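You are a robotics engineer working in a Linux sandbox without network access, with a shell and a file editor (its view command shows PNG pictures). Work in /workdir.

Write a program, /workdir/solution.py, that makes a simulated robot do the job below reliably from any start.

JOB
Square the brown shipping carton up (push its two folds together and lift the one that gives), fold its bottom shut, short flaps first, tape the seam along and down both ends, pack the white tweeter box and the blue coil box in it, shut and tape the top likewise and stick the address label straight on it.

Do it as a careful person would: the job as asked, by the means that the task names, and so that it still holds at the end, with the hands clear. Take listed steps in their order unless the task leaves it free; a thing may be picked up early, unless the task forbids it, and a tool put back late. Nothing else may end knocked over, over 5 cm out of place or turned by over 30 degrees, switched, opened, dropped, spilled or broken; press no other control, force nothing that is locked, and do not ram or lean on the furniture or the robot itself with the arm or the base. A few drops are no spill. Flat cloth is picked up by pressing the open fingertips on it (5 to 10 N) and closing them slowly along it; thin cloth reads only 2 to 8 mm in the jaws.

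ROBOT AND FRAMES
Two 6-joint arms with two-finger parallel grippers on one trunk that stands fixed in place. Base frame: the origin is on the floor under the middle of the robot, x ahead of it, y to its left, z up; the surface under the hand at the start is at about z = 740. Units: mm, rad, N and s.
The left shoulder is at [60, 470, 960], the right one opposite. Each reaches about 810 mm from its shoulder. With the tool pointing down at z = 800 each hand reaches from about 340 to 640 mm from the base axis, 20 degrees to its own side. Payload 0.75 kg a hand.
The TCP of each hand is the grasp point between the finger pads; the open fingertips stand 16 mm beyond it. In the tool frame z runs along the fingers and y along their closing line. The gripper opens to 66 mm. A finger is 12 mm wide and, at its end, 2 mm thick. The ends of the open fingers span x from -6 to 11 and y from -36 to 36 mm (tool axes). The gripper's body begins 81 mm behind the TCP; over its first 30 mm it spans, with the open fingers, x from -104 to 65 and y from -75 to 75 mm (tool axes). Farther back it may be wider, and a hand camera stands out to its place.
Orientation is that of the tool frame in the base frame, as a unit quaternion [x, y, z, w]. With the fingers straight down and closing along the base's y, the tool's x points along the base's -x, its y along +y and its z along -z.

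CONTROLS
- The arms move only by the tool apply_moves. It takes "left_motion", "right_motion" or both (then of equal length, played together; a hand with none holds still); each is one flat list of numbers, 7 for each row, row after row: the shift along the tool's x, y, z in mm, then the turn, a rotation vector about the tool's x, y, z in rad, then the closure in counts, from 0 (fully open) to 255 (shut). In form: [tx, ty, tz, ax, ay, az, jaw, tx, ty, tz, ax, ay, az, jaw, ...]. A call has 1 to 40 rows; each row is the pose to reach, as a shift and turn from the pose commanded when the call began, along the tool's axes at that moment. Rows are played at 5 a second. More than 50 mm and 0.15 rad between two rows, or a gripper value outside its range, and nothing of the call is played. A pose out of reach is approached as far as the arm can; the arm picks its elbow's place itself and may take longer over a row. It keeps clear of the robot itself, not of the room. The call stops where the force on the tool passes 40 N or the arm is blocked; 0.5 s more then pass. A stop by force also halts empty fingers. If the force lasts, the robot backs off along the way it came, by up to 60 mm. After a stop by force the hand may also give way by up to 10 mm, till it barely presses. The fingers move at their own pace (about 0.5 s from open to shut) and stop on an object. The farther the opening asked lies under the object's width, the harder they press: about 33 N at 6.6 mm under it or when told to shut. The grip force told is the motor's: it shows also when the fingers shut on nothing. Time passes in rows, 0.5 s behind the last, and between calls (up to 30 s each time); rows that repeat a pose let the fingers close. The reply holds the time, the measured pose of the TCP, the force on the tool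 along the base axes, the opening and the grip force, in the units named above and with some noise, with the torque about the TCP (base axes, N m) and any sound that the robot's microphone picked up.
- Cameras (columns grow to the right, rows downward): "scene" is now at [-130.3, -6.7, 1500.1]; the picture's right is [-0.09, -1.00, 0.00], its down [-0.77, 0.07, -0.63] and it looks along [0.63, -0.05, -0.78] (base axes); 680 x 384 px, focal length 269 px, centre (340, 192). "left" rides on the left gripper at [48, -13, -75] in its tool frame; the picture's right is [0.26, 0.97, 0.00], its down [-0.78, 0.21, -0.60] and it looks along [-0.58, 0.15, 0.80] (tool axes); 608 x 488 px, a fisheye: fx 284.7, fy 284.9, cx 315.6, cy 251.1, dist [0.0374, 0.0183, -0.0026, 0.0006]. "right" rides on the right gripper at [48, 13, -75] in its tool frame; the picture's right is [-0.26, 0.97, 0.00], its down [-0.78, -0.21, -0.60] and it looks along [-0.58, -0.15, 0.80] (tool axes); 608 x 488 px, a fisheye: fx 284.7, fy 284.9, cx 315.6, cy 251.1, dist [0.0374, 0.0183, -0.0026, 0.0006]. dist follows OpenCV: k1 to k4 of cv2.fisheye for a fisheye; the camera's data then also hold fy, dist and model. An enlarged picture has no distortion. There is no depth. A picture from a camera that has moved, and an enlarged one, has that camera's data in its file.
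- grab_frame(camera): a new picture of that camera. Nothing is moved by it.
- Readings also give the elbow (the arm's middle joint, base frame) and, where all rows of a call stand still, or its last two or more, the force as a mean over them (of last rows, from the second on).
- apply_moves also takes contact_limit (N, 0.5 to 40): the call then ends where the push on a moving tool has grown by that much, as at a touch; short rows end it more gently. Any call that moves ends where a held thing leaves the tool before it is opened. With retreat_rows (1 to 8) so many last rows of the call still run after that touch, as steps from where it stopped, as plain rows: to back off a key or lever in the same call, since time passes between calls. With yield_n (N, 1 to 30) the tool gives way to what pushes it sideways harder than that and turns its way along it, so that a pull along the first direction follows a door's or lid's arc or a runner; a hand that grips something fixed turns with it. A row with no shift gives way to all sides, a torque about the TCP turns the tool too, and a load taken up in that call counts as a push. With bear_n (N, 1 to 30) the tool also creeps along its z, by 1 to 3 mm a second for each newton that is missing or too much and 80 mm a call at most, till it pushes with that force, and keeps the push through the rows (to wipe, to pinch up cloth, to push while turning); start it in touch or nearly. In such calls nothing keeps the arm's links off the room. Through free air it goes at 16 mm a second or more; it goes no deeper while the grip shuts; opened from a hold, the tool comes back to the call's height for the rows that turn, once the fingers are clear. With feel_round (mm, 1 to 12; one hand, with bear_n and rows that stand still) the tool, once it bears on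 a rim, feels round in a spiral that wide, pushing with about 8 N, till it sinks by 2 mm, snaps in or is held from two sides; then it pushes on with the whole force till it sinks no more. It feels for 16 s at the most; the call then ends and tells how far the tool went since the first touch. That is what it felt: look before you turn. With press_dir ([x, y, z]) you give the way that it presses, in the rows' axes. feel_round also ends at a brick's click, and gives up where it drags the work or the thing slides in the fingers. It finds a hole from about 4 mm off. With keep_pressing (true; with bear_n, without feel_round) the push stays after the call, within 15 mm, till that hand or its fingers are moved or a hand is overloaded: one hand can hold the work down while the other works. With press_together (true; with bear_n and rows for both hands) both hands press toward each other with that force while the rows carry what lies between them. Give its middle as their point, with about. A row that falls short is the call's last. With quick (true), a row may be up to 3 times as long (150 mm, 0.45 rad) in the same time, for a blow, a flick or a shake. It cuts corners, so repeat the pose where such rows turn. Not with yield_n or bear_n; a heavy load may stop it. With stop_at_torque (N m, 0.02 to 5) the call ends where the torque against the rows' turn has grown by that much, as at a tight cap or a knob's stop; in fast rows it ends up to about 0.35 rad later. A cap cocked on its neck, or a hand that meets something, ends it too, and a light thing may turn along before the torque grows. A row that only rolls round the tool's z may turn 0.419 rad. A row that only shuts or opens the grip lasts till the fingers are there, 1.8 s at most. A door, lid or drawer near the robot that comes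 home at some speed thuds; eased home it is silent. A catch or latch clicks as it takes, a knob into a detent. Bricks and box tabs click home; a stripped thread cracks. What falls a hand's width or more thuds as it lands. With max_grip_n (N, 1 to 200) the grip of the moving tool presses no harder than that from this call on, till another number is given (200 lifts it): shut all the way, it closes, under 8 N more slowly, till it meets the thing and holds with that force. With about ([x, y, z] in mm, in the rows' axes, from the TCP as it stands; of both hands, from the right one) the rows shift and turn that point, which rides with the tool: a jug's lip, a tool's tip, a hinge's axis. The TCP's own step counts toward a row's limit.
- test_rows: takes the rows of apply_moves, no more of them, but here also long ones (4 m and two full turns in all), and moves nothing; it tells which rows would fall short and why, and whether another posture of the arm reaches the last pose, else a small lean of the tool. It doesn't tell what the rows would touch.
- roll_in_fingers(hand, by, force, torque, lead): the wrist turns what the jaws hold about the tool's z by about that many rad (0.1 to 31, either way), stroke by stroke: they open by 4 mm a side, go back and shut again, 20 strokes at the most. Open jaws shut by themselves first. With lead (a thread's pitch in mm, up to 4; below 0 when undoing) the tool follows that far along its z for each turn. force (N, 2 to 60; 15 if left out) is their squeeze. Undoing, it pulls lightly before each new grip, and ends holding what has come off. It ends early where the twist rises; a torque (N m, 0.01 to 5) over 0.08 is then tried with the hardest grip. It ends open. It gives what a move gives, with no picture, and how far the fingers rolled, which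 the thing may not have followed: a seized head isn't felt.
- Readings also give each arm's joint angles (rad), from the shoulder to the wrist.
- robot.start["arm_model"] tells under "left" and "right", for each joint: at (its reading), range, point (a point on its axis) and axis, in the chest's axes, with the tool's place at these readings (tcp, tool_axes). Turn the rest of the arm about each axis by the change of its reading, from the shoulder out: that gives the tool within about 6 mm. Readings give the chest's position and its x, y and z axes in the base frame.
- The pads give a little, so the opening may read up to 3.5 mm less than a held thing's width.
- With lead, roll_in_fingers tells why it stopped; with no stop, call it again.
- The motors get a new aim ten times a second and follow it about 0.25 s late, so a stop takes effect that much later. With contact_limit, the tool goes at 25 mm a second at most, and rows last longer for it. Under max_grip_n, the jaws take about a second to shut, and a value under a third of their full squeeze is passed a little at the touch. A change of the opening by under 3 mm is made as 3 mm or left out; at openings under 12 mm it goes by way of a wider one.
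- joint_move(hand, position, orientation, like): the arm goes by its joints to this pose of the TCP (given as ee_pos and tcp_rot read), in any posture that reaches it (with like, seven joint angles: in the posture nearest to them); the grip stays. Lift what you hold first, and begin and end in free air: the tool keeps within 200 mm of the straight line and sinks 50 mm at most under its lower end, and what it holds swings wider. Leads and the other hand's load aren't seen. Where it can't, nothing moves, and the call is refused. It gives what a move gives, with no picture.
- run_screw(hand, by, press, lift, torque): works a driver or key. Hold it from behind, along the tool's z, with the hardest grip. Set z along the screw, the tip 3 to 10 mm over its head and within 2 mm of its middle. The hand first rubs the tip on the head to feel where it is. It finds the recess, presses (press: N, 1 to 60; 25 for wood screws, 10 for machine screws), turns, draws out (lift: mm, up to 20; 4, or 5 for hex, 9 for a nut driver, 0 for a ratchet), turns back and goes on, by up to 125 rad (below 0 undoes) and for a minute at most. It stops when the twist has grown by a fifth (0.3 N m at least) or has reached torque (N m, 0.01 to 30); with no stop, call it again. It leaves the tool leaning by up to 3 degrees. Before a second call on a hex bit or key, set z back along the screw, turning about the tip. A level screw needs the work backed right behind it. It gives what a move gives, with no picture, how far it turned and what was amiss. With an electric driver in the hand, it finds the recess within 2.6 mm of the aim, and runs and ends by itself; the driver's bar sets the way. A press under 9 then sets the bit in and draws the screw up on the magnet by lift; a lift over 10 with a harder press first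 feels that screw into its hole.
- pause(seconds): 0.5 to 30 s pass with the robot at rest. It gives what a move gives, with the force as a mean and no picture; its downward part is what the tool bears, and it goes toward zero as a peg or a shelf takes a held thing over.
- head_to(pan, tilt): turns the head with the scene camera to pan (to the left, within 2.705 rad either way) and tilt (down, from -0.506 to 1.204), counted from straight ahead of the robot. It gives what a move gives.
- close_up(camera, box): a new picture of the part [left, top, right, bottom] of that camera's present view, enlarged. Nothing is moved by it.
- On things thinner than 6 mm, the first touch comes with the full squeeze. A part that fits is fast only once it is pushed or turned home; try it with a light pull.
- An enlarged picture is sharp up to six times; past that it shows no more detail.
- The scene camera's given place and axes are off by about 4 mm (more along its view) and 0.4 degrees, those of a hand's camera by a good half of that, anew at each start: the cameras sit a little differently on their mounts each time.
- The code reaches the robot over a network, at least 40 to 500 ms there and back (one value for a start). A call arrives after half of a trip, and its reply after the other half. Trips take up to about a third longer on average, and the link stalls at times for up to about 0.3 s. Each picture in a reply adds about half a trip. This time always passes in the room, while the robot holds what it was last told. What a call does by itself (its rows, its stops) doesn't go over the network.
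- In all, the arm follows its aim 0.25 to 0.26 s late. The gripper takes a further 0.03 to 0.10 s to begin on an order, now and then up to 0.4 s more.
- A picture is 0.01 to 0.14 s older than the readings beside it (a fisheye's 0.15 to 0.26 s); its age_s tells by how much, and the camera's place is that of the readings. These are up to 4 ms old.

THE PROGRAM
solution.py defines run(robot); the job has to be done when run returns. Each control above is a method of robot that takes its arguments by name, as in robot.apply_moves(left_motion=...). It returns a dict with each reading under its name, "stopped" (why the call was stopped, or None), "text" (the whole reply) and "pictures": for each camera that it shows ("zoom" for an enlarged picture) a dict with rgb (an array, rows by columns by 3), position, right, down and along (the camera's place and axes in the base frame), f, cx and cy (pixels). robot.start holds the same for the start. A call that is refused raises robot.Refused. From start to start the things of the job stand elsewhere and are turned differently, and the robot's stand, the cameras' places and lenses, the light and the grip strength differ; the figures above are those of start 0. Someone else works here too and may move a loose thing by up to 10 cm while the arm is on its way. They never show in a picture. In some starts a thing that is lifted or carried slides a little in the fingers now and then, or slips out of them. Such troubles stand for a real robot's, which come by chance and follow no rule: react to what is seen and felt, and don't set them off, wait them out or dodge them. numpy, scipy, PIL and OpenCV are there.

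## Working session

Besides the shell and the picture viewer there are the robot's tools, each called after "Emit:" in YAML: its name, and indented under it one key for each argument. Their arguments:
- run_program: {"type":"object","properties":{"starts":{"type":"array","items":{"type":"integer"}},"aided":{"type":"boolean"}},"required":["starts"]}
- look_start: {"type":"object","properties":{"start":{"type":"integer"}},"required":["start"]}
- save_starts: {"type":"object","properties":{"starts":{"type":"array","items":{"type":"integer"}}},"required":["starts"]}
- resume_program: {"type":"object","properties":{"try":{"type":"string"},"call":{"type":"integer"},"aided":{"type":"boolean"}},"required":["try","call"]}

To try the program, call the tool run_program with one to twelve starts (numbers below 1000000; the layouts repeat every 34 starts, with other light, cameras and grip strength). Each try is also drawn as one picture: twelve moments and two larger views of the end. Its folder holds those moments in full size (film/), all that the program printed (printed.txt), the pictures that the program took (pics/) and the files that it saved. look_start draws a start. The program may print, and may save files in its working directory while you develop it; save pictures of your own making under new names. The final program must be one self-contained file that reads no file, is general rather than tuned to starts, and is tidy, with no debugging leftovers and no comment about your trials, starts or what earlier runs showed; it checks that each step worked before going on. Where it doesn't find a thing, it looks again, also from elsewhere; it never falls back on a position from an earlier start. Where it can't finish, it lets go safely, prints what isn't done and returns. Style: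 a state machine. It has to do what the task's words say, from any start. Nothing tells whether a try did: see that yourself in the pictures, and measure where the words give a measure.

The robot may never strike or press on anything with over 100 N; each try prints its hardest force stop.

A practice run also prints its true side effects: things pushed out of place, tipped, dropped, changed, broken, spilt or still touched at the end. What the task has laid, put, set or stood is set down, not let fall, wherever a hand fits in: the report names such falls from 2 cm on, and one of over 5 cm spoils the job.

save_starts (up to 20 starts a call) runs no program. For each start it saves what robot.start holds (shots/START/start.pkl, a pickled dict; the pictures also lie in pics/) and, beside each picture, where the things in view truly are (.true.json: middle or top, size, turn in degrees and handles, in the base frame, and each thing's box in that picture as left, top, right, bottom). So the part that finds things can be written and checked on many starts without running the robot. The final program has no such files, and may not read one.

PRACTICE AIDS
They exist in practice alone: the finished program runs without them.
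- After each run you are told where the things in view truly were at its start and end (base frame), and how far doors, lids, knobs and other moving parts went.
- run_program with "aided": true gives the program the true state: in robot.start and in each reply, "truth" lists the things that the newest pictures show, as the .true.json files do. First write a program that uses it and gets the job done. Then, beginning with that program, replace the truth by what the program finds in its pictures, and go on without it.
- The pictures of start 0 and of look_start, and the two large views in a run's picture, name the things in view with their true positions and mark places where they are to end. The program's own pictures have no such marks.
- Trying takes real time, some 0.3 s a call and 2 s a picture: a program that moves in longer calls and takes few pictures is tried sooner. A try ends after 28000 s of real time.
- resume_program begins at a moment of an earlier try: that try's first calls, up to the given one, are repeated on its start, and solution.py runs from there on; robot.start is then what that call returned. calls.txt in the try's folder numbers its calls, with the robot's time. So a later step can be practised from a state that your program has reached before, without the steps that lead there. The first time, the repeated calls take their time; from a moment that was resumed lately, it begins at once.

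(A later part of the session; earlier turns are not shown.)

Emit:
run_program:
  starts: [155,107,170,173,179,156,157,159,162,165,166,168]
  aided: true

```text
start 155: the program ran to its end; ended at 2116 s after 945 calls; force stops 0; side effects: none; picture: runs/127_start155/film.png
truly, at the start (base frame, mm): white tweeter box middle [385.0, 25.0, 769.0], turned -92.0 degrees; brown shipping carton inside top [479.0, -331.0, 818.0], turned -102.0 degrees; blue coil box middle [385.0, -65.0, 765.0], turned -88.0 degrees; address label middle [549.0, -25.0, 815.0], turned -90.0 degrees; orange parts tray middle [385.0, -20.0, 746.0], turned -90.0 degrees; brown shipping carton front bottom flap middle [436.0, -322.0, 742.0], turned to 0.0 degrees (shut 90.0, open 0.0); brown shipping carton left bottom flap middle [447.0, -288.0, 748.0], turned to 0.0 degrees (shut 90.0, open 0.0); brown shipping carton back bottom flap middle [406.0, -469.0, 751.0], turned to 0.0 degrees (shut 90.0, open 0.0); brown shipping carton left wall middle [530.0, -305.0, 748.0], turned to 2.0 degrees (shut 90.0, open 0.0); brown shipping carton back wall middle [493.0, -487.0, 751.0], turned to 178.0 degrees (shut 90.0, open 0.0); label feeder middle [575.0, -25.0, 777.0], turned -90.0 degrees; brown shipping carton left top flap middle [613.0, -322.0, 748.0], turned to 0.0 degrees (shut 90.0, open 0.0); brown shipping carton front top flap middle [610.0, -358.0, 742.0], turned to 0.0 degrees (shut 90.0, open 0.0); brown shipping carton back top flap middle [580.0, -505.0, 751.0], turned to 0.0 degrees (shut 90.0, open 0.0)
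truly, at the end (base frame, mm): brown shipping carton middle [405.0, -227.0, 792.0], turned -94.0 degrees; address label middle [303.0, -222.0, 845.0], turned 175.0 degrees; red tape gun middle [480.0, -706.0, 769.0], turned 5.0 degrees; lid middle [-80.0, -780.0, 973.0], turned 90.0 degrees; orange parts tray middle [382.0, -16.0, 746.0], turned -93.0 degrees; spray can middle [-80.0, -780.0, 889.0], turned 90.0 degrees; brown shipping carton left wall middle [335.0, -111.0, 792.0], turned to 89.9 degrees (shut 90.0, open 0.0); brown shipping carton left top flap middle [333.0, -149.0, 839.0], turned to 89.8 degrees (shut 90.0, open 0.0)
truly, parts that move: brown shipping carton front bottom flap turns from 90 (shut) to 0 (open) degrees: 0 at the start, 0 to 90.3 on the way, 90 at the end; brown shipping carton left bottom flap turns from 90 (shut) to 0 (open) degrees: 0 at the start, 0 to 154.7 on the way, 89.7 at the end; brown shipping carton back bottom flap turns from 90 (shut) to 0 (open) degrees: 0 at the start, -29.2 to 90.3 on the way, 90 at the end; brown shipping carton left wall turns from 90 (shut) to 0 (open) degrees: 2 at the start, 2 to 135 on the way, 89.9 at the end; brown shipping carton back wall turns from 90 (shut) to 0 (open) degrees: 178 at the start, 45 to 178 on the way, 90.1 at the end; brown shipping carton left top flap turns from 90 (shut) to 0 (open) degrees: 0 at the start, 0 to 154 on the way, 89.8 at the end; brown shipping carton front top flap turns from 90 (shut) to 0 (open) degrees: 0 at the start, -3 to 90.4 on the way, 90 at the end; brown shipping carton back top flap turns from 90 (shut) to 0 (open) degrees: 0 at the start, -29.5 to 90.3 on the way, 90.1 at the end
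survey 0 | make_room 61 | lay_out 85 | push_open 125 | raise_fold 156 | overbend 158 | stand_up 181 | fold_short 205 | fold_long 243 | hold_flaps 264 | take_gun 309 | tape 322 | check_tape 344 | hold_flaps 347 | take_gun 431 | tape 444 | check_tape 466 | lay_over 469 | stand_up2 495 | pack2 523 | pack2 561 | fold_short2 579 | fold_long2 638 | hold_flaps2 657 | take_gun2 678 | tape2 691 | check_tape2 713 | hold_flaps2 716 | take_gun2 796 | tape2 809 | check_tape2 831 | take_label2 834 | lay_label2 872 | press_label2 898 | tidy_up2 928 | The job is done.
calls 945

start 107: the program ran to its end; ended at 2088 s after 910 calls; force stops 0; side effects: none; picture: runs/127_start107/film.png
truly, at the start (base frame, mm): brown shipping carton middle [470.0, -226.0, 742.0], turned -53.0 degrees; white tweeter box middle [432.0, 103.0, 769.0], turned -88.0 degrees; brown shipping carton inside top [434.0, -253.0, 818.0], turned -53.0 degrees; blue coil box middle [438.0, 13.0, 765.0], turned -84.0 degrees; address label middle [584.0, 92.0, 815.0], turned -118.0 degrees; orange parts tray middle [435.0, 58.0, 746.0], turned -86.0 degrees; brown shipping carton left bottom flap middle [381.0, -249.0, 748.0], turned to 0.0 degrees (shut 90.0, open 0.0); brown shipping carton left wall middle [449.0, -198.0, 748.0], turned to 2.0 degrees (shut 90.0, open 0.0); brown shipping carton front bottom flap middle [399.0, -280.0, 742.0], turned to 0.0 degrees (shut 90.0, open 0.0); label feeder middle [607.0, 79.0, 777.0], turned -118.0 degrees; brown shipping carton left top flap middle [517.0, -147.0, 748.0], turned to 0.0 degrees (shut 90.0, open 0.0); brown shipping carton front top flap middle [541.0, -173.0, 742.0], turned to 0.0 degrees (shut 90.0, open 0.0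); brown shipping carton back bottom flap middle [489.0, -400.0, 751.0], turned to 0.0 degrees (shut 90.0, open 0.0); brown shipping carton back wall middle [560.0, -347.0, 751.0], turned to 178.0 degrees (shut 90.0, open 0.0); brown shipping carton back top flap middle [631.0, -293.0, 751.0], turned to 0.0 degrees (shut 90.0, open 0.0)
truly, at the end (base frame, mm): brown shipping carton middle [434.0, -185.0, 792.0], turned -93.0 degrees; address label middle [331.0, -176.0, 845.0], turned 178.0 degrees; lid middle [-30.0, -730.0, 973.0], turned 90.0 degrees; spray can middle [-30.0, -730.0, 889.0], turned 90.0 degrees; orange parts tray middle [431.0, 56.0, 746.0], turned -86.0 degrees; brown shipping carton left wall middle [362.0, -71.0, 792.0], turned to 89.0 degrees (shut 90.0, open 0.0); brown shipping carton left top flap middle [361.0, -109.0, 839.0], turned to 90.0 degrees (shut 90.0, open 0.0); red tape gun middle [582.0, -649.0, 769.0], turned -2.0 degrees; glue bottle middle [-30.0, -930.0, 887.0], turned -180.0 degrees
truly, parts that move: brown shipping carton left bottom flap turns from 90 (shut) to 0 (open) degrees: 0 at the start, 0 to 160.5 on the way, 89.7 at the end; brown shipping carton left wall turns from 90 (shut) to 0 (open) degrees: 2 at the start, 2 to 135 on the way, 89 at the end; brown shipping carton front bottom flap turns from 90 (shut) to 0 (open) degrees: 0 at the start, 0 to 90.3 on the way, 90 at the end; brown shipping carton left top flap turns from 90 (shut) to 0 (open) degrees: 0 at the start, -1 to 159.6 on the way, 90 at the end; brown shipping carton front top flap turns from 90 (shut) to 0 (open) degrees: 0 at the start, -0.8 to 90.4 on the way, 90.1 at the end; brown shipping carton back bottom flap turns from 90 (shut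) to 0 (open) degrees: 0 at the start, -28.4 to 90.3 on the way, 90 at the end; brown shipping carton back wall turns from 90 (shut) to 0 (open) degrees: 178 at the start, 45 to 178 on the way, 91 at the end; brown shipping carton back top flap turns from 90 (shut) to 0 (open) degrees: 0 at the start, -31.7 to 90.3 on the way, 90.3 at the end
survey 0 | make_room 62 | lay_out 90 | push_open 105 | push_open: the fold does not give
find_carton 144 | take_fold 151 | lay_out 151 | push_open 152 | raise_fold 187 | overbend 189 | stand_up 212 | fold_short 238 | fold_long 272 | hold_flaps 289 | take_gun 312 | tape 324 | check_tape 346 | hold_flaps 349 | take_gun 434 | tape 447 | check_tape 469 | lay_over 472 | stand_up2 495 | pack2 521 | pack2 560 | fold_short2 577 | fold_long2 635 | hold_flaps2 655 | take_gun2 679 | tape2 691 | check_tape2 713 | hold_flaps2 716 | take_gun2 792 | tape2 804 | check_tape2 826 | take_label2 829 | lay_label2 842 | press_label2 867 | tidy_up2 895 | The job is done.
calls 910

start 170: the program ran to its end; ended at 2166 s after 901 calls; force stops 1, the hardest at 40 N; side effects: none; picture: runs/127_start170/film.png
truly, at the start (base frame, mm): brown shipping carton middle [392.0, -290.0, 742.0], turned -74.0 degrees; white tweeter box middle [376.0, -77.0, 769.0], turned 86.0 degrees; brown shipping carton inside top [350.0, -303.0, 818.0], turned -74.0 degrees; blue coil box middle [380.0, 13.0, 765.0], turned 90.0 degrees; address label middle [518.0, 11.0, 815.0], turned -98.0 degrees; brown shipping carton back bottom flap middle [348.0, -459.0, 751.0], turned to 0.0 degrees (shut 90.0, open 0.0); brown shipping carton front bottom flap middle [307.0, -315.0, 742.0], turned to 0.0 degrees (shut 90.0, open 0.0); brown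 shipping carton left bottom flap middle [301.0, -280.0, 748.0], turned to 0.0 degrees (shut 90.0, open 0.0); brown shipping carton back wall middle [434.0, -434.0, 751.0], turned to 178.0 degrees (shut 90.0, open 0.0); brown shipping carton left wall middle [383.0, -257.0, 748.0], turned to 2.0 degrees (shut 90.0, open 0.0); brown shipping carton back top flap middle [519.0, -410.0, 751.0], turned to 0.0 degrees (shut 90.0, open 0.0); brown shipping carton front top flap middle [478.0, -266.0, 742.0], turned to 0.0 degrees (shut 90.0, open 0.0); orange parts tray middle [378.0, -32.0, 746.0], turned 88.0 degrees; brown shipping carton left top flap middle [464.0, -233.0, 748.0], turned to 0.0 degrees (shut 90.0, open 0.0); red tape gun middle [435.0, -660.0, 769.0], turned 0.0 degrees; label feeder middle [544.0, 8.0, 777.0], turned -98.0 degrees
truly, at the end (base frame, mm): brown shipping carton middle [439.0, -240.0, 792.0], turned -93.0 degrees; address label middle [336.0, -234.0, 845.0], turned 177.0 degrees; red tape gun middle [434.0, -657.0, 769.0], turned 1.0 degrees; orange parts tray middle [380.0, -28.0, 746.0], turned 87.0 degrees
truly, parts that move: brown shipping carton back bottom flap turns from 90 (shut) to 0 (open) degrees: 0 at the start, -31.8 to 90.3 on the way, 90 at the end; brown shipping carton front bottom flap turns from 90 (shut) to 0 (open) degrees: 0 at the start, 0 to 90.4 on the way, 90 at the end; brown shipping carton left bottom flap turns from 90 (shut) to 0 (open) degrees: 0 at the start, 0 to 159.1 on the way, 89.7 at the end; brown shipping carton back wall turns from 90 (shut) to 0 (open) degrees: 178 at the start, 45 to 178 on the way, 89.9 at the end; brown shipping carton left wall turns from 90 (shut) to 0 (open) degrees: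 2 at the start, 2 to 135 on the way, 90.1 at the end; brown shipping carton back top flap turns from 90 (shut) to 0 (open) degrees: 0 at the start, -31.2 to 90.3 on the way, 90.3 at the end; brown shipping carton front top flap turns from 90 (shut) to 0 (open) degrees: 0 at the start, -0.4 to 90.3 on the way, 90 at the end; brown shipping carton left top flap turns from 90 (shut) to 0 (open) degrees: 0 at the start, 0 to 159.4 on the way, 90 at the end
survey 0 | make_room 61 | make_room: the tray's rim was missed
make_room 81 | lay_out 110 | push_open 150 | raise_fold 184 | overbend 186 | stand_up 209 | fold_short 237 | fold_long 251 | hold_flaps 270 | take_gun 295 | tape 307 | check_tape 329 | hold_flaps 332 | take_gun 416 | tape 429 | check_tape 451 | lay_over 454 | stand_up2 479 | pack2 506 | pack2 544 | fold_short2 561 | fold_long2 620 | hold_flaps2 638 | take_gun2 663 | tape2 676 | check_tape2 698 | hold_flaps2 701 | take_gun2 781 | tape2 794 | check_tape2 816 | take_label2 819 | lay_label2 832 | press_label2 854 | tidy_up2 885 | The job is done.
calls 901

start 173: the program ran to its end; ended at 1925 s after 897 calls; force stops 0; side effects: none; picture: runs/127_start173/film.png
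truly, at the start (base frame, mm): brown shipping carton middle [409.0, -287.0, 742.0], turned -69.0 degrees; white tweeter box middle [334.0, 41.0, 769.0], turned -103.0 degrees; brown shipping carton inside top [367.0, -303.0, 818.0], turned -69.0 degrees; blue coil box middle [317.0, -48.0, 765.0], turned -99.0 degrees; address label middle [473.0, 86.0, 815.0], turned -89.0 degrees; orange parts tray middle [326.0, -3.0, 746.0], turned -101.0 degrees; label feeder middle [499.0, 86.0, 777.0], turned -89.0 degrees; brown shipping carton left bottom flap middle [317.0, -285.0, 748.0], turned to 0.0 degrees (shut 90.0, open 0.0); brown shipping carton front bottom flap middle [326.0, -319.0, 742.0], turned to 0.0 degrees (shut 90.0, open 0.0); brown shipping carton left wall middle [396.0, -254.0, 748.0], turned to 2.0 degrees (shut 90.0, open 0.0); brown shipping carton back bottom flap middle [381.0, -459.0, 751.0], turned to 0.0 degrees (shut 90.0, open 0.0); brown shipping carton left top flap middle [475.0, -223.0, 748.0], turned to 0.0 degrees (shut 90.0, open 0.0); brown shipping carton back wall middle [464.0, -427.0, 751.0], turned to 178.0 degrees (shut 90.0, open 0.0); brown shipping carton front top flap middle [492.0, -255.0, 742.0], turned to 0.0 degrees (shut 90.0, open 0.0); brown shipping carton back top flap middle [546.0, -394.0, 751.0], turned to 0.0 degrees (shut 90.0, open 0.0); red tape gun middle [399.0, -646.0, 769.0], turned 6.0 degrees
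truly, at the end (base frame, mm): brown shipping carton middle [433.0, -232.0, 792.0], turned -99.0 degrees; address label middle [333.0, -212.0, 845.0], turned 171.0 degrees; red tape gun middle [404.0, -644.0, 769.0], turned 6.0 degrees; orange parts tray middle [333.0, -3.0, 746.0], turned -100.0 degrees; label feeder middle [499.0, 86.0, 777.0], turned -89.0 degrees; brown shipping carton left wall middle [375.0, -109.0, 792.0], turned to 89.7 degrees (shut 90.0, open 0.0); brown shipping carton left top flap middle [369.0, -147.0, 839.0], turned to 90.0 degrees (shut 90.0, open 0.0); lid middle [-130.0, -730.0, 973.0], turned 90.0 degrees
truly, parts that move: brown shipping carton left bottom flap turns from 90 (shut) to 0 (open) degrees: 0 at the start, 0 to 160.1 on the way, 89.7 at the end; brown shipping carton front bottom flap turns from 90 (shut) to 0 (open) degrees: 0 at the start, 0 to 90.3 on the way, 90 at the end; brown shipping carton left wall turns from 90 (shut) to 0 (open) degrees: 2 at the start, 2 to 135 on the way, 89.7 at the end; brown shipping carton back bottom flap turns from 90 (shut) to 0 (open) degrees: 0 at the start, -36.8 to 90.3 on the way, 90 at the end; brown shipping carton left top flap turns from 90 (shut) to 0 (open) degrees: 0 at the start, 0 to 159.5 on the way, 90 at the end; brown shipping carton back wall turns from 90 (shut) to 0 (open) degrees: 178 at the start, 45 to 178 on the way, 90.3 at the end; brown shipping carton front top flap turns from 90 (shut) to 0 (open) degrees: 0 at the start, -1.5 to 90.3 on the way, 90.2 at the end; brown shipping carton back top flap turns from 90 (shut) to 0 (open) degrees: 0 at the start, -31.8 to 90.3 on the way, 90.3 at the end
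survey 0 | make_room 61 | lay_out 88 | push_open 102 | raise_fold 137 | overbend 139 | stand_up 161 | fold_short 190 | fold_long 224 | hold_flaps 242 | take_gun 260 | tape 273 | check_tape 295 | hold_flaps 298 | take_gun 379 | tape 392 | check_tape 414 | lay_over 417 | stand_up2 442 | pack2 471 | pack2 509 | fold_short2 527 | fold_long2 582 | hold_flaps2 602 | take_gun2 625 | tape2 638 | tape: the right hand has lost what it held
find_gun2 658 | topple_gun2 665 | find_gun2 674 | fetch_gun2 680 | find_gun2 697 | check_tape2 703 | hold_flaps2 706 | take_gun2 783 | tape2 795 | check_tape2 817 | take_label2 820 | lay_label2 833 | lay_label: there is no free way for the left hand
find_label2 833 | lay_label2 838 | press_label2 860 | tidy_up2 880 | The job is done.
calls 897

start 179: the program ran to its end; ended at 2008 s after 884 calls; force stops 0; side effects: none; picture: runs/127_start179/film.png
truly, at the start (base frame, mm): brown shipping carton middle [461.0, -216.0, 742.0], turned -87.0 degrees; white tweeter box middle [335.0, 0.0, 769.0], turned 68.0 degrees; brown shipping carton inside top [416.0, -219.0, 818.0], turned -87.0 degrees; blue coil box middle [365.0, 84.0, 765.0], turned 72.0 degrees; address label middle [515.0, 49.0, 815.0], turned -105.0 degrees; brown shipping carton back wall middle [469.0, -366.0, 751.0], turned to 178.0 degrees (shut 90.0, open 0.0); brown shipping carton back bottom flap middle [380.0, -371.0, 751.0], turned to 0.0 degrees (shut 90.0, open 0.0); orange parts tray middle [350.0, 42.0, 746.0], turned 70.0 degrees; brown shipping carton back top flap middle [558.0, -361.0, 751.0], turned to 0.0 degrees (shut 90.0, open 0.0); label feeder middle [540.0, 43.0, 777.0], turned -105.0 degrees; brown shipping carton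 front bottom flap middle [372.0, -221.0, 742.0], turned to 0.0 degrees (shut 90.0, open 0.0); brown shipping carton left wall middle [459.0, -181.0, 748.0], turned to 2.0 degrees (shut 90.0, open 0.0); brown shipping carton left bottom flap middle [374.0, -186.0, 748.0], turned to 0.0 degrees (shut 90.0, open 0.0); brown shipping carton front top flap middle [549.0, -211.0, 742.0], turned to 0.0 degrees (shut 90.0, open 0.0); red tape gun middle [417.0, -622.0, 769.0], turned 10.0 degrees; brown shipping carton left top flap middle [543.0, -177.0, 748.0], turned to 0.0 degrees (shut 90.0, open 0.0)
truly, at the end (base frame, mm): brown shipping carton middle [424.0, -186.0, 792.0], turned -94.0 degrees; address label middle [324.0, -182.0, 845.0], turned 175.0 degrees; red tape gun middle [419.0, -620.0, 769.0], turned 10.0 degrees; orange parts tray middle [353.0, 43.0, 746.0], turned 71.0 degrees; brown shipping carton left wall middle [355.0, -70.0, 792.0], turned to 89.3 degrees (shut 90.0, open 0.0); brown shipping carton left top flap middle [353.0, -108.0, 839.0], turned to 89.8 degrees (shut 90.0, open 0.0); lid middle [-130.0, -730.0, 973.0], turned 90.0 degrees; label feeder middle [540.0, 43.0, 777.0], turned -105.0 degrees
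truly, parts that move: brown shipping carton back wall turns from 90 (shut) to 0 (open) degrees: 178 at the start, 45 to 178 on the way, 90.7 at the end; brown shipping carton back bottom flap turns from 90 (shut) to 0 (open) degrees: 0 at the start, -29.8 to 90.3 on the way, 90 at the end; brown shipping carton back top flap turns from 90 (shut) to 0 (open) degrees: 0 at the start, -30.9 to 90.3 on the way, 90.1 at the end; brown shipping carton front bottom flap turns from 90 (shut) to 0 (open) degrees: 0 at the start, 0 to 90.4 on the way, 90 at the end; brown shipping carton left wall turns from 90 (shut) to 0 (open) degrees: 2 at the start, 2 to 135 on the way, 89.3 at the end; brown shipping carton left bottom flap turns from 90 (shut) to 0 (open) degrees: 0 at the start, 0 to 159.3 on the way, 89.7 at the end; brown shipping carton front top flap turns from 90 (shut) to 0 (open) degrees: 0 at the start, -1.3 to 90.3 on the way, 89.9 at the end; brown shipping carton left top flap turns from 90 (shut) to 0 (open) degrees: 0 at the start, 0 to 155.4 on the way, 89.8 at the end
survey 0 | make_room 61 | lay_out 89 | push_open 119 | raise_fold 154 | overbend 156 | stand_up 176 | fold_short 204 | fold_long 220 | hold_flaps 237 | take_gun 259 | tape 272 | check_tape 294 | hold_flaps 297 | take_gun 377 | tape 390 | check_tape 412 | lay_over 415 | stand_up2 440 | pack2 469 | pack2 513 | fold_short2 531 | fold_long2 593 | hold_flaps2 611 | take_gun2 635 | tape2 648 | check_tape2 670 | hold_flaps2 673 | take_gun2 755 | tape2 768 | check_tape2 790 | take_label2 793 | lay_label2 806 | press_label2 833 | tidy_up2 862 | The job is done.
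calls 884

start 156: the program ran to its end; ended at 1913 s after 900 calls; force stops 0; side effects: none; picture: runs/127_start156/film.png
truly, at the start (base frame, mm): white tweeter box middle [319.0, -20.0, 769.0], turned 1.0 degrees; brown shipping carton inside top [368.0, -305.0, 818.0], turned -105.0 degrees; blue coil box middle [409.0, -15.0, 765.0], turned 5.0 degrees; address label middle [512.0, -11.0, 815.0], turned -90.0 degrees; orange parts tray middle [364.0, -18.0, 746.0], turned 3.0 degrees; brown shipping carton front bottom flap middle [325.0, -294.0, 742.0], turned to 0.0 degrees (shut 90.0, open 0.0); brown shipping carton left bottom flap middle [338.0, -261.0, 748.0], turned to 0.0 degrees (shut 90.0, open 0.0); brown shipping carton back bottom flap middle [287.0, -439.0, 751.0], turned to 0.0 degrees (shut 90.0, open 0.0); brown shipping carton left wall middle [420.0, -282.0, 748.0], turned to 2.0 degrees (shut 90.0, open 0.0); brown shipping carton back wall middle [373.0, -461.0, 751.0], turned to 178.0 degrees (shut 90.0, open 0.0); label feeder middle [538.0, -11.0, 777.0], turned -90.0 degrees; brown shipping carton left top flap middle [502.0, -304.0, 748.0], turned to 0.0 degrees (shut 90.0, open 0.0); brown shipping carton front top flap middle [497.0, -339.0, 742.0], turned to 0.0 degrees (shut 90.0, open 0.0); brown shipping carton back top flap middle [459.0, -484.0, 751.0], turned to 0.0 degrees (shut 90.0, open 0.0); red tape gun middle [420.0, -656.0, 769.0], turned -9.0 degrees
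truly, at the end (base frame, mm): brown shipping carton middle [449.0, -194.0, 792.0], turned -78.0 degrees; address label middle [350.0, -216.0, 845.0], turned -168.0 degrees; red tape gun middle [420.0, -653.0, 769.0], turned -9.0 degrees; orange parts tray middle [370.0, -14.0, 746.0], turned 1.0 degrees; brown shipping carton left wall middle [351.0, -101.0, 792.0], turned to 89.3 degrees (shut 90.0, open 0.0); brown shipping carton left top flap middle [359.0, -138.0, 839.0], turned to 90.0 degrees (shut 90.0, open 0.0); lid middle [-130.0, -730.0, 973.0], turned 90.0 degrees
truly, parts that move: brown shipping carton front bottom flap turns from 90 (shut) to 0 (open) degrees: 0 at the start, 0 to 90.3 on the way, 90 at the end; brown shipping carton left bottom flap turns from 90 (shut) to 0 (open) degrees: 0 at the start, 0 to 159.8 on the way, 89.7 at the end; brown shipping carton back bottom flap turns from 90 (shut) to 0 (open) degrees: 0 at the start, -31.9 to 90.3 on the way, 90 at the end; brown shipping carton left wall turns from 90 (shut) to 0 (open) degrees: 2 at the start, 2 to 135 on the way, 89.3 at the end; brown shipping carton back wall turns from 90 (shut) to 0 (open) degrees: 178 at the start, 45 to 178 on the way, 90.7 at the end; brown shipping carton left top flap turns from 90 (shut) to 0 (open) degrees: 0 at the start, 0 to 157.9 on the way, 90 at the end; brown shipping carton front top flap turns from 90 (shut) to 0 (open) degrees: 0 at the start, -2.8 to 90.3 on the way, 90 at the end; brown shipping carton back top flap turns from 90 (shut) to 0 (open) degrees: 0 at the start, -32.1 to 90.3 on the way, 90.3 at the end
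survey 0 | make_room 61 | lay_out 88 | push_open 126 | raise_fold 159 | overbend 161 | stand_up 182 | fold_short 210 | fold_long 224 | hold_flaps 243 | take_gun 263 | tape 276 | check_tape 298 | hold_flaps 301 | take_gun 384 | tape 397 | check_tape 419 | lay_over 422 | stand_up2 446 | pack2 474 | pack2 514 | fold_short2 530 | fold_long2 591 | hold_flaps2 611 | take_gun2 634 | tape2 647 | check_tape2 669 | hold_flaps2 672 | take_gun2 748 | tape2 761 | check_tape2 783 | take_label2 786 | lay_label2 824 | press_label2 848 | tidy_up2 878 | The job is done.
calls 900

start 157: the program ran to its end; ended at 2111 s after 898 calls; force stops 0; side effects: none; picture: runs/127_start157/film.png
truly, at the start (base frame, mm): brown shipping carton middle [373.0, -295.0, 742.0], turned -66.0 degrees; white tweeter box middle [354.0, -48.0, 769.0], turned 98.0 degrees; brown shipping carton inside top [332.0, -313.0, 818.0], turned -66.0 degrees; blue coil box middle [339.0, 40.0, 765.0], turned 102.0 degrees; address label middle [510.0, 22.0, 815.0], turned -74.0 degrees; orange parts tray middle [347.0, -4.0, 746.0], turned 100.0 degrees; label feeder middle [535.0, 29.0, 777.0], turned -74.0 degrees; brown shipping carton left wall middle [359.0, -263.0, 748.0], turned to 2.0 degrees (shut 90.0, open 0.0); brown shipping carton back bottom flap middle [351.0, -468.0, 751.0], turned to 0.0 degrees (shut 90.0, open 0.0); brown shipping carton left top flap middle [437.0, -229.0, 748.0], turned to 0.0 degrees (shut 90.0, open 0.0); brown shipping carton back wall middle [433.0, -433.0, 751.0], turned to 178.0 degrees (shut 90.0, open 0.0); brown shipping carton left bottom flap middle [281.0, -297.0, 748.0], turned to 0.0 degrees (shut 90.0, open 0.0); brown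 shipping carton front bottom flap middle [291.0, -331.0, 742.0], turned to 0.0 degrees (shut 90.0, open 0.0); brown shipping carton front top flap middle [454.0, -260.0, 742.0], turned to 0.0 degrees (shut 90.0, open 0.0); brown shipping carton back top flap middle [514.0, -397.0, 751.0], turned to 0.0 degrees (shut 90.0, open 0.0); red tape gun middle [446.0, -665.0, 769.0], turned 15.0 degrees
truly, at the end (base frame, mm): brown shipping carton middle [416.0, -204.0, 792.0], turned -76.0 degrees; address label middle [318.0, -228.0, 845.0], turned -164.0 degrees; red tape gun middle [446.0, -664.0, 769.0], turned 15.0 degrees; orange parts tray middle [354.0, -3.0, 746.0], turned 100.0 degrees; brown shipping carton left wall middle [313.0, -114.0, 792.0], turned to 90.6 degrees (shut 90.0, open 0.0); brown shipping carton left top flap middle [322.0, -151.0, 839.0], turned to 90.0 degrees (shut 90.0, open 0.0); lid middle [-130.0, -730.0, 973.0], turned 90.0 degrees; label feeder middle [535.0, 29.0, 777.0], turned -74.0 degrees
truly, parts that move: brown shipping carton left wall turns from 90 (shut) to 0 (open) degrees: 2 at the start, 2 to 135 on the way, 90.6 at the end; brown shipping carton back bottom flap turns from 90 (shut) to 0 (open) degrees: 0 at the start, -32 to 90.3 on the way, 90 at the end; brown shipping carton left top flap turns from 90 (shut) to 0 (open) degrees: 0 at the start, 0 to 157.8 on the way, 90 at the end; brown shipping carton back wall turns from 90 (shut) to 0 (open) degrees: 178 at the start, 45 to 178 on the way, 89.4 at the end; brown shipping carton left bottom flap turns from 90 (shut) to 0 (open) degrees: 0 at the start, 0 to 160.6 on the way, 89.7 at the end; brown shipping carton front bottom flap turns from 90 (shut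) to 0 (open) degrees: 0 at the start, 0 to 90.3 on the way, 90 at the end; brown shipping carton front top flap turns from 90 (shut) to 0 (open) degrees: 0 at the start, -1.5 to 90.3 on the way, 90.1 at the end; brown shipping carton back top flap turns from 90 (shut) to 0 (open) degrees: 0 at the start, -31.8 to 90.3 on the way, 90.3 at the end
survey 0 | make_room 61 | lay_out 88 | push_open 117 | raise_fold 151 | overbend 153 | stand_up 172 | fold_short 196 | fold_long 210 | hold_flaps 228 | take_gun 247 | tape 260 | check_tape 282 | hold_flaps 285 | take_gun 361 | tape 374 | check_tape 396 | lay_over 399 | stand_up2 424 | pack2 452 | pack2 491 | fold_short2 509 | fold_long2 566 | hold_flaps2 587 | take_gun2 612 | tape2 625 | check_tape2 647 | hold_flaps2 650 | take_gun2 750 | tape2 763 | check_tape2 785 | take_label2 788 | lay_label2 826 | press_label2 852 | tidy_up2 881 | The job is done.
calls 898

start 159: the program ran to its end; ended at 1994 s after 864 calls; force stops 0; side effects: none; picture: runs/127_start159/film.png
truly, at the start (base frame, mm): brown shipping carton middle [374.0, -306.0, 742.0], turned -80.0 degrees; white tweeter box middle [300.0, -64.0, 769.0], turned 1.0 degrees; brown shipping carton inside top [330.0, -313.0, 818.0], turned -80.0 degrees; blue coil box middle [390.0, -60.0, 765.0], turned 5.0 degrees; address label middle [527.0, 36.0, 815.0], turned -88.0 degrees; orange parts tray middle [345.0, -62.0, 746.0], turned 3.0 degrees; label feeder middle [553.0, 37.0, 777.0], turned -88.0 degrees; brown shipping carton back wall middle [399.0, -454.0, 751.0], turned to 178.0 degrees (shut 90.0, open 0.0); brown shipping carton left wall middle [368.0, -271.0, 748.0], turned to 2.0 degrees (shut 90.0, open 0.0);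 brown shipping carton back bottom flap middle [311.0, -469.0, 751.0], turned to 0.0 degrees (shut 90.0, open 0.0); brown shipping carton front bottom flap middle [286.0, -321.0, 742.0], turned to 0.0 degrees (shut 90.0, open 0.0); brown shipping carton left bottom flap middle [284.0, -285.0, 748.0], turned to 0.0 degrees (shut 90.0, open 0.0); brown shipping carton back top flap middle [487.0, -439.0, 751.0], turned to 0.0 degrees (shut 90.0, open 0.0); brown shipping carton left top flap middle [452.0, -257.0, 748.0], turned to 0.0 degrees (shut 90.0, open 0.0); brown shipping carton front top flap middle [462.0, -291.0, 742.0], turned to 0.0 degrees (shut 90.0, open 0.0)
truly, at the end (base frame, mm): brown shipping carton middle [441.0, -238.0, 792.0], turned -86.0 degrees; address label middle [340.0, -245.0, 845.0], turned -177.0 degrees; red tape gun middle [485.0, -673.0, 769.0], turned 10.0 degrees; orange parts tray middle [350.0, -58.0, 746.0], turned 3.0 degrees; lid middle [-130.0, -730.0, 973.0], turned 90.0 degrees
truly, parts that move: brown shipping carton back wall turns from 90 (shut) to 0 (open) degrees: 178 at the start, 45 to 178 on the way, 88.9 at the end; brown shipping carton left wall turns from 90 (shut) to 0 (open) degrees: 2 at the start, 2 to 135 on the way, 91.1 at the end; brown shipping carton back bottom flap turns from 90 (shut) to 0 (open) degrees: 0 at the start, -31.3 to 90.3 on the way, 90 at the end; brown shipping carton front bottom flap turns from 90 (shut) to 0 (open) degrees: 0 at the start, 0 to 90.4 on the way, 90 at the end; brown shipping carton left bottom flap turns from 90 (shut) to 0 (open) degrees: 0 at the start, 0 to 156.8 on the way, 89.7 at the end; brown shipping carton back top flap turns from 90 (shut)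 to 0 (open) degrees: 0 at the start, -31.9 to 90.4 on the way, 90.3 at the end; brown shipping carton left top flap turns from 90 (shut) to 0 (open) degrees: 0 at the start, 0 to 160 on the way, 90 at the end; brown shipping carton front top flap turns from 90 (shut) to 0 (open) degrees: 0 at the start, -2.2 to 90.4 on the way, 90.2 at the end
survey 0 | make_room 61 | lay_out 86 | push_open 101 | raise_fold 138 | overbend 140 | stand_up 163 | fold_short 187 | fold_long 202 | hold_flaps 221 | take_gun 248 | tape 261 | check_tape 283 | hold_flaps 286 | take_gun 367 | tape 379 | check_tape 401 | lay_over 404 | stand_up2 431 | pack2 461 | pack2 506 | fold_short2 524 | fold_long2 561 | hold_flaps2 579 | take_gun2 603 | tape2 616 | check_tape2 638 | hold_flaps2 641 | take_gun2 742 | tape2 755 | check_tape2 777 | take_label2 780 | lay_label2 792 | press_label2 816 | tidy_up2 843 | The job is done.
calls 864

start 162: the program ran to its end; ended at 225 s after 125 calls; force stops 0; side effects: none; picture: runs/127_start162/film.png
truly, at the start (base frame, mm): brown shipping carton middle [393.0, -358.0, 742.0], turned -110.0 degrees; white tweeter box middle [338.0, -11.0, 769.0], turned -75.0 degrees; brown shipping carton inside top [352.0, -343.0, 818.0], turned -110.0 degrees; blue coil box middle [364.0, -97.0, 765.0], turned -71.0 degrees; address label middle [519.0, 7.0, 815.0], turned -86.0 degrees; orange parts tray middle [351.0, -54.0, 746.0], turned -73.0 degrees; brown shipping carton back wall middle [341.0, -499.0, 751.0], turned to 178.0 degrees (shut 90.0, open 0.0); brown shipping carton back bottom flap middle [258.0, -468.0, 751.0], turned to 0.0 degrees (shut 90.0, open 0.0); brown shipping carton back top flap middle [424.0, -530.0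, 751.0], turned to 0.0 degrees (shut 90.0, open 0.0); label feeder middle [545.0, 9.0, 777.0], turned -86.0 degrees; brown shipping carton front bottom flap middle [310.0, -327.0, 742.0], turned to 0.0 degrees (shut 90.0, open 0.0); brown shipping carton left wall middle [406.0, -326.0, 748.0], turned to 2.0 degrees (shut 90.0, open 0.0); brown shipping carton front top flap middle [477.0, -389.0, 742.0], turned to 0.0 degrees (shut 90.0, open 0.0); brown shipping carton left bottom flap middle [326.0, -296.0, 748.0], turned to 0.0 degrees (shut 90.0, open 0.0); brown shipping carton left top flap middle [485.0, -355.0, 748.0], turned to 0.0 degrees (shut 90.0, open 0.0); red tape gun middle [482.0, -689.0, 769.0], turned -1.0 degrees
truly, at the end (base frame, mm): brown shipping carton middle [393.0, -358.0, 742.0], turned -110.0 degrees; white tweeter box middle [338.0, -11.0, 769.0], turned -75.0 degrees; brown shipping carton inside top [352.0, -343.0, 818.0], turned -110.0 degrees; blue coil box middle [364.0, -97.0, 765.0], turned -71.0 degrees; address label middle [519.0, 7.0, 815.0], turned -86.0 degrees; red tape gun middle [482.0, -689.0, 769.0], turned -1.0 degrees; brown shipping carton right top flap middle [408.0, -561.0, 744.0], turned to -0.0 degrees (shut 90.0, open 0.0); brown shipping carton right wall middle [329.0, -532.0, 744.0], turned to 2.0 degrees (shut 90.0, open 0.0); brown shipping carton back wall middle [341.0, -499.0, 751.0], turned to 178.0 degrees (shut 90.0, open 0.0); brown shipping carton back top flap middle [424.0, -530.0, 751.0], turned to 0.0 degrees (shut 90.0, open 0.0); brown shipping carton right bottom flap middle [249.0, -502.0, 744.0], turned to -0.0 degrees (shut 90.0, open 0.0); brown shipping carton back bottom flap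 middle [258.0, -468.0, 751.0], turned to 0.0 degrees (shut 90.0, open 0.0); orange parts tray middle [351.0, -54.0, 746.0], turned -73.0 degrees; lid middle [-130.0, -730.0, 973.0], turned 90.0 degrees
truly, parts that move: brown shipping carton back wall turns from 90 (shut) to 0 (open) degrees: 178 at the start, 178 to 178 on the way, 178 at the end; brown shipping carton back bottom flap turns from 90 (shut) to 0 (open) degrees: 0 at the start, 0 to 0 on the way, 0 at the end; brown shipping carton back top flap turns from 90 (shut) to 0 (open) degrees: 0 at the start, 0 to 0 on the way, 0 at the end; brown shipping carton front bottom flap turns from 90 (shut) to 0 (open) degrees: 0 at the start, 0 to 0 on the way, 0 at the end; brown shipping carton left wall turns from 90 (shut) to 0 (open) degrees: 2 at the start, 2 to 2 on the way, 2 at the end; brown shipping carton front top flap turns from 90 (shut) to 0 (open) degrees: 0 at the start, 0 to 0 on the way, 0 at the end; brown shipping carton left bottom flap turns from 90 (shut) to 0 (open) degrees: 0 at the start, 0 to 0 on the way, 0 at the end; brown shipping carton left top flap turns from 90 (shut) to 0 (open) degrees: 0 at the start, 0 to 0 on the way, 0 at the end
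survey 0 | survey: the carton cannot be found
survey 25 | survey: the carton cannot be found
survey 50 | survey: the carton cannot be found
survey 75 | survey: the carton cannot be found
survey 100 | survey: the carton cannot be found
calls 125

start 165: the program ran to its end; ended at 1089 s after 444 calls; force stops 0; side effects: ship tray was pushed out of place; picture: runs/127_start165/film.png
truly, at the start (base frame, mm): brown shipping carton middle [458.0, -292.0, 742.0], turned -96.0 degrees; white tweeter box middle [371.0, -20.0, 769.0], turned -93.0 degrees; brown shipping carton inside top [414.0, -288.0, 818.0], turned -96.0 degrees; blue coil box middle [370.0, -110.0, 765.0], turned -89.0 degrees; address label middle [510.0, 5.0, 815.0], turned -82.0 degrees; orange parts tray middle [370.0, -65.0, 746.0], turned -91.0 degrees; label feeder middle [536.0, 8.0, 777.0], turned -82.0 degrees; brown shipping carton back bottom flap middle [356.0, -433.0, 751.0], turned to 0.0 degrees (shut 90.0, open 0.0); brown shipping carton left bottom flap middle [377.0, -249.0, 748.0], turned to 0.0 degrees (shut 90.0, open 0.0); brown shipping carton front bottom flap middle [370.0, -284.0, 742.0], turned to 0.0 degrees (shut 90.0, open 0.0); brown shipping carton back wall middle [444.0, -441.0, 751.0], turned to 178.0 degrees (shut 90.0, open 0.0); brown shipping carton left wall middle [462.0, -257.0, 748.0], turned to 2.0 degrees (shut 90.0, open 0.0); brown shipping carton back top flap middle [533.0, -450.0, 751.0], turned to 0.0 degrees (shut 90.0, open 0.0); brown shipping carton left top flap middle [546.0, -265.0, 748.0], turned to 0.0 degrees (shut 90.0, open 0.0); brown shipping carton front top flap middle [547.0, -301.0, 742.0], turned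 to 0.0 degrees (shut 90.0, open 0.0); red grille cloth middle [736.0, 57.0, 761.0], its own corners [[753.0, 146.0, 741.0], [817.0, 49.0, 741.0], [637.0, 3.0, 741.0], [668.0, 51.0, 777.0]], 23% lying open
truly, at the end (base frame, mm): brown shipping carton middle [434.0, -177.0, 866.0], turned 79.0 degrees; white tweeter box middle [369.0, 138.0, 769.0], turned -92.0 degrees; brown shipping carton inside top [359.0, -163.0, 911.0], turned 79.0 degrees; blue coil box middle [367.0, 51.0, 765.0], turned -89.0 degrees; address label middle [510.0, 5.0, 815.0], turned -82.0 degrees; orange parts tray middle [368.0, 95.0, 746.0], turned -91.0 degrees; brown shipping carton right wall middle [380.0, -54.0, 866.0], turned to 91.0 degrees (shut 90.0, open 0.0); brown shipping carton right bottom flap middle [373.0, -92.0, 913.0], turned to 90.6 degrees (shut 90.0, open 0.0); brown shipping carton back bottom flap middle [320.0, -158.0, 917.0], turned to 90.4 degrees (shut 90.0, open 0.0); brown shipping carton back wall middle [283.0, -151.0, 866.0], turned to 89.0 degrees (shut 90.0, open 0.0); red tape gun middle [272.0, -451.0, 767.0], turned 53.0 degrees; lid middle [-130.0, -730.0, 973.0], turned 90.0 degrees; brown shipping carton front bottom flap middle [397.0, -170.0, 917.0], turned to 90.2 degrees (shut 90.0, open 0.0); label feeder middle [536.0, 8.0, 777.0], turned -82.0 degrees
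truly, parts that move: brown shipping carton back bottom flap turns from 90 (shut) to 0 (open) degrees: 0 at the start, -30.8 to 90.4 on the way, 90.4 at the end; brown shipping carton left bottom flap turns from 90 (shut) to 0 (open) degrees: 0 at the start, 0 to 158.4 on the way, 90.7 at the end; brown shipping carton front bottom flap turns from 90 (shut) to 0 (open) degrees: 0 at the start, 0 to 90.3 on the way, 90.2 at the end; brown shipping carton back wall turns from 90 (shut) to 0 (open) degrees: 178 at the start, 45 to 178 on the way, 89 at the end; brown shipping carton left wall turns from 90 (shut) to 0 (open) degrees: 2 at the start, 2 to 135 on the way, 91 at the end; brown shipping carton back top flap turns from 90 (shut) to 0 (open) degrees: 0 at the start, -0.8 to 2.9 on the way, 1.7 at the end; brown shipping carton left top flap turns from 90 (shut) to 0 (open) degrees: 0 at the start, 0 to 0 on the way, -0 at the end; brown shipping carton front top flap turns from 90 (shut) to 0 (open) degrees: 0 at the start, -1.1 to 4.6 on the way, 1.5 at the end
survey 0 | make_room 61 | lay_out 89 | push_open 138 | raise_fold 174 | overbend 176 | stand_up 198 | fold_short 225 | fold_long 239 | hold_flaps 259 | take_gun 282 | tape 295 | check_tape 317 | hold_flaps 320 | take_gun 396 | tape 409 | tape: stopped in row 8 (right hand): the held thing left the tool; the commanded pose is now the measured one
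find_gun 422 | find_gun: the tape gun cannot be found
find_gun 429 | find_gun: the tape gun cannot be found
find_gun 434 | find_gun: the tape gun cannot be found
find_gun 439 | find_gun: the tape gun cannot be found
calls 444

start 166: the program ran to its end; ended at 796 s after 394 calls; force stops 0; side effects: ship tray was pushed out of place; picture: runs/127_start166/film.png
truly, at the start (base frame, mm): brown shipping carton middle [412.0, -318.0, 742.0], turned -91.0 degrees; white tweeter box middle [298.0, -47.0, 769.0], turned -25.0 degrees; brown shipping carton inside top [368.0, -317.0, 818.0], turned -91.0 degrees; blue coil box middle [380.0, -83.0, 765.0], turned -21.0 degrees; address label middle [517.0, -4.0, 815.0], turned -99.0 degrees; orange parts tray middle [339.0, -65.0, 746.0], turned -23.0 degrees; brown shipping carton front bottom flap middle [323.0, -316.0, 742.0], turned to 0.0 degrees (shut 90.0, open 0.0); brown shipping carton left bottom flap middle [328.0, -281.0, 748.0], turned to 0.0 degrees (shut 90.0, open 0.0); brown shipping carton back bottom flap middle [320.0, -466.0, 751.0], turned to 0.0 degrees (shut 90.0, open 0.0); brown shipping carton left wall middle [413.0, -283.0, 748.0], turned to 2.0 degrees (shut 90.0, open 0.0); brown shipping carton back wall middle [409.0, -468.0, 751.0], turned to 178.0 degrees (shut 90.0, open 0.0); label feeder middle [543.0, -8.0, 777.0], turned -99.0 degrees; brown shipping carton left top flap middle [498.0, -285.0, 748.0], turned to 0.0 degrees (shut 90.0, open 0.0); brown shipping carton front top flap middle [501.0, -320.0, 742.0], turned to 0.0 degrees (shut 90.0, open 0.0); brown shipping carton back top flap middle [498.0, -470.0, 751.0], turned to 0.0 degrees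 (shut 90.0, open 0.0)
truly, at the end (base frame, mm): brown shipping carton middle [272.0, -189.0, 866.0], turned -95.0 degrees; white tweeter box middle [297.0, 114.0, 769.0], turned -25.0 degrees; brown shipping carton inside top [348.0, -196.0, 911.0], turned -95.0 degrees; blue coil box middle [380.0, 80.0, 765.0], turned -21.0 degrees; address label middle [517.0, -4.0, 815.0], turned -99.0 degrees; red tape gun middle [253.0, -857.0, 769.0], turned -86.0 degrees; orange parts tray middle [339.0, 97.0, 746.0], turned -23.0 degrees; brown shipping carton left wall middle [358.0, -85.0, 866.0], turned to 89.2 degrees (shut 90.0, open 0.0); brown shipping carton left bottom flap middle [354.0, -123.0, 913.0], turned to 90.0 degrees (shut 90.0, open 0.0); brown shipping carton left top flap middle [358.0, -85.0, 782.0], turned to -0.0 degrees (shut 90.0, open 0.0); lid middle [-130.0, -730.0, 973.0], turned 90.0 degrees; brown shipping carton front bottom flap middle [310.0, -192.0, 917.0], turned to 90.3 degrees (shut 90.0, open 0.0)
truly, parts that move: brown shipping carton front bottom flap turns from 90 (shut) to 0 (open) degrees: 0 at the start, 0 to 90.3 on the way, 90.3 at the end; brown shipping carton left bottom flap turns from 90 (shut) to 0 (open) degrees: 0 at the start, 0 to 155.2 on the way, 90 at the end; brown shipping carton back bottom flap turns from 90 (shut) to 0 (open) degrees: 0 at the start, -28.6 to 90.3 on the way, 90.3 at the end; brown shipping carton left wall turns from 90 (shut) to 0 (open) degrees: 2 at the start, 2 to 135 on the way, 89.2 at the end; brown shipping carton back wall turns from 90 (shut) to 0 (open) degrees: 178 at the start, 45 to 178 on the way, 90.8 at the end; brown shipping carton left top flap turns from 90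 (shut) to 0 (open) degrees: 0 at the start, 0 to 0 on the way, -0 at the end; brown shipping carton front top flap turns from 90 (shut) to 0 (open) degrees: 0 at the start, -2.2 to 2.4 on the way, 0 at the end; brown shipping carton back top flap turns from 90 (shut) to 0 (open) degrees: 0 at the start, -0.5 to 4.5 on the way, 1.9 at the end
survey 0 | make_room 61 | lay_out 90 | push_open 138 | raise_fold 169 | overbend 171 | stand_up 194 | fold_short 221 | fold_long 236 | hold_flaps 258 | take_gun 280 | tape 293 | tape: right hand out of reach, approached as far as the arm can: row 23 (row 23: joint 5 at its end (1 is at the shoulder); short by 7.0 mm
find_gun 312 | find_gun: the tape gun cannot be found
find_gun 348 | topple_gun 354 | find_gun 363 | topple_gun 369 | find_gun 378 | find_gun: the tape gun cannot be found
find_gun 384 | find_gun: the tape gun cannot be found
find_gun 389 | find_gun: the tape gun cannot be found
calls 394

start 168: the program ran to its end; ended at 1781 s after 817 calls; force stops 0; side effects: none; picture: runs/127_start168/film.png
truly, at the start (base frame, mm): brown shipping carton middle [411.0, -246.0, 742.0], turned -82.0 degrees; white tweeter box middle [403.0, 23.0, 769.0], turned 178.0 degrees; brown shipping carton inside top [367.0, -252.0, 818.0], turned -82.0 degrees; blue coil box middle [313.0, 23.0, 765.0], turned -178.0 degrees; address label middle [515.0, -22.0, 815.0], turned -104.0 degrees; orange parts tray middle [358.0, 23.0, 746.0], turned 180.0 degrees; label feeder middle [541.0, -29.0, 777.0], turned -104.0 degrees; brown shipping carton back bottom flap middle [344.0, -407.0, 751.0], turned to 0.0 degrees (shut 90.0, open 0.0); brown shipping carton front bottom flap middle [323.0, -258.0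, 742.0], turned to 0.0 degrees (shut 90.0, open 0.0); brown shipping carton left bottom flap middle [322.0, -223.0, 748.0], turned to 0.0 degrees (shut 90.0, open 0.0); brown shipping carton back wall middle [432.0, -394.0, 751.0], turned to 178.0 degrees (shut 90.0, open 0.0); brown shipping carton left wall middle [406.0, -211.0, 748.0], turned to 2.0 degrees (shut 90.0, open 0.0); brown shipping carton back top flap middle [520.0, -382.0, 751.0], turned to 0.0 degrees (shut 90.0, open 0.0); brown shipping carton left top flap middle [490.0, -199.0, 748.0], turned to 0.0 degrees (shut 90.0, open 0.0); brown shipping carton front top flap middle [499.0, -234.0, 742.0], turned to 0.0 degrees (shut 90.0, open 0.0); red tape gun middle [409.0, -647.0, 769.0], turned -2.0 degrees
truly, at the end (base frame, mm): brown shipping carton middle [420.0, -197.0, 792.0], turned -94.0 degrees; address label middle [323.0, -187.0, 845.0], turned 175.0 degrees; red tape gun middle [407.0, -646.0, 769.0], turned -3.0 degrees; orange parts tray middle [363.0, 21.0, 746.0], turned 178.0 degrees; brown shipping carton left wall middle [352.0, -80.0, 792.0], turned to 89.4 degrees (shut 90.0, open 0.0); brown shipping carton left top flap middle [349.0, -118.0, 839.0], turned to 90.0 degrees (shut 90.0, open 0.0); lid middle [-130.0, -730.0, 973.0], turned 90.0 degrees
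truly, parts that move: brown shipping carton back bottom flap turns from 90 (shut) to 0 (open) degrees: 0 at the start, -31.5 to 90.3 on the way, 90 at the end; brown shipping carton front bottom flap turns from 90 (shut) to 0 (open) degrees: 0 at the start, 0 to 90.4 on the way, 90 at the end; brown shipping carton left bottom flap turns from 90 (shut) to 0 (open) degrees: 0 at the start, 0 to 154.7 on the way, 89.7 at the end; brown shipping carton back wall turns from 90 (shut) to 0 (open) degrees: 178 at the start, 45 to 178 on the way, 90.6 at the end; brown shipping carton left wall turns from 90 (shut) to 0 (open) degrees: 2 at the start, 2 to 135 on the way, 89.4 at the end; brown shipping carton back top flap turns from 90 (shut) to 0 (open) degrees: 0 at the start, -31.8 to 90.3 on the way, 90.3 at the end; brown shipping carton left top flap turns from 90 (shut) to 0 (open) degrees: 0 at the start, 0 to 156.1 on the way, 90 at the end; brown shipping carton front top flap turns from 90 (shut) to 0 (open) degrees: 0 at the start, -2.4 to 90.3 on the way, 90.1 at the end
survey 0 | make_room 61 | lay_out 90 | push_open 104 | raise_fold 139 | overbend 141 | stand_up 164 | fold_short 192 | fold_long 206 | hold_flaps 227 | take_gun 252 | tape 265 | check_tape 287 | hold_flaps 290 | take_gun 364 | tape 377 | check_tape 399 | lay_over 402 | stand_up2 426 | pack2 454 | pack2 474 | fold_short2 492 | fold_long2 528 | hold_flaps2 546 | take_gun2 570 | tape2 583 | check_tape2 605 | hold_flaps2 608 | take_gun2 689 | tape2 702 | check_tape2 724 | take_label2 727 | lay_label2 740 | press_label2 768 | tidy_up2 797 | The job is done.
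calls 817
```

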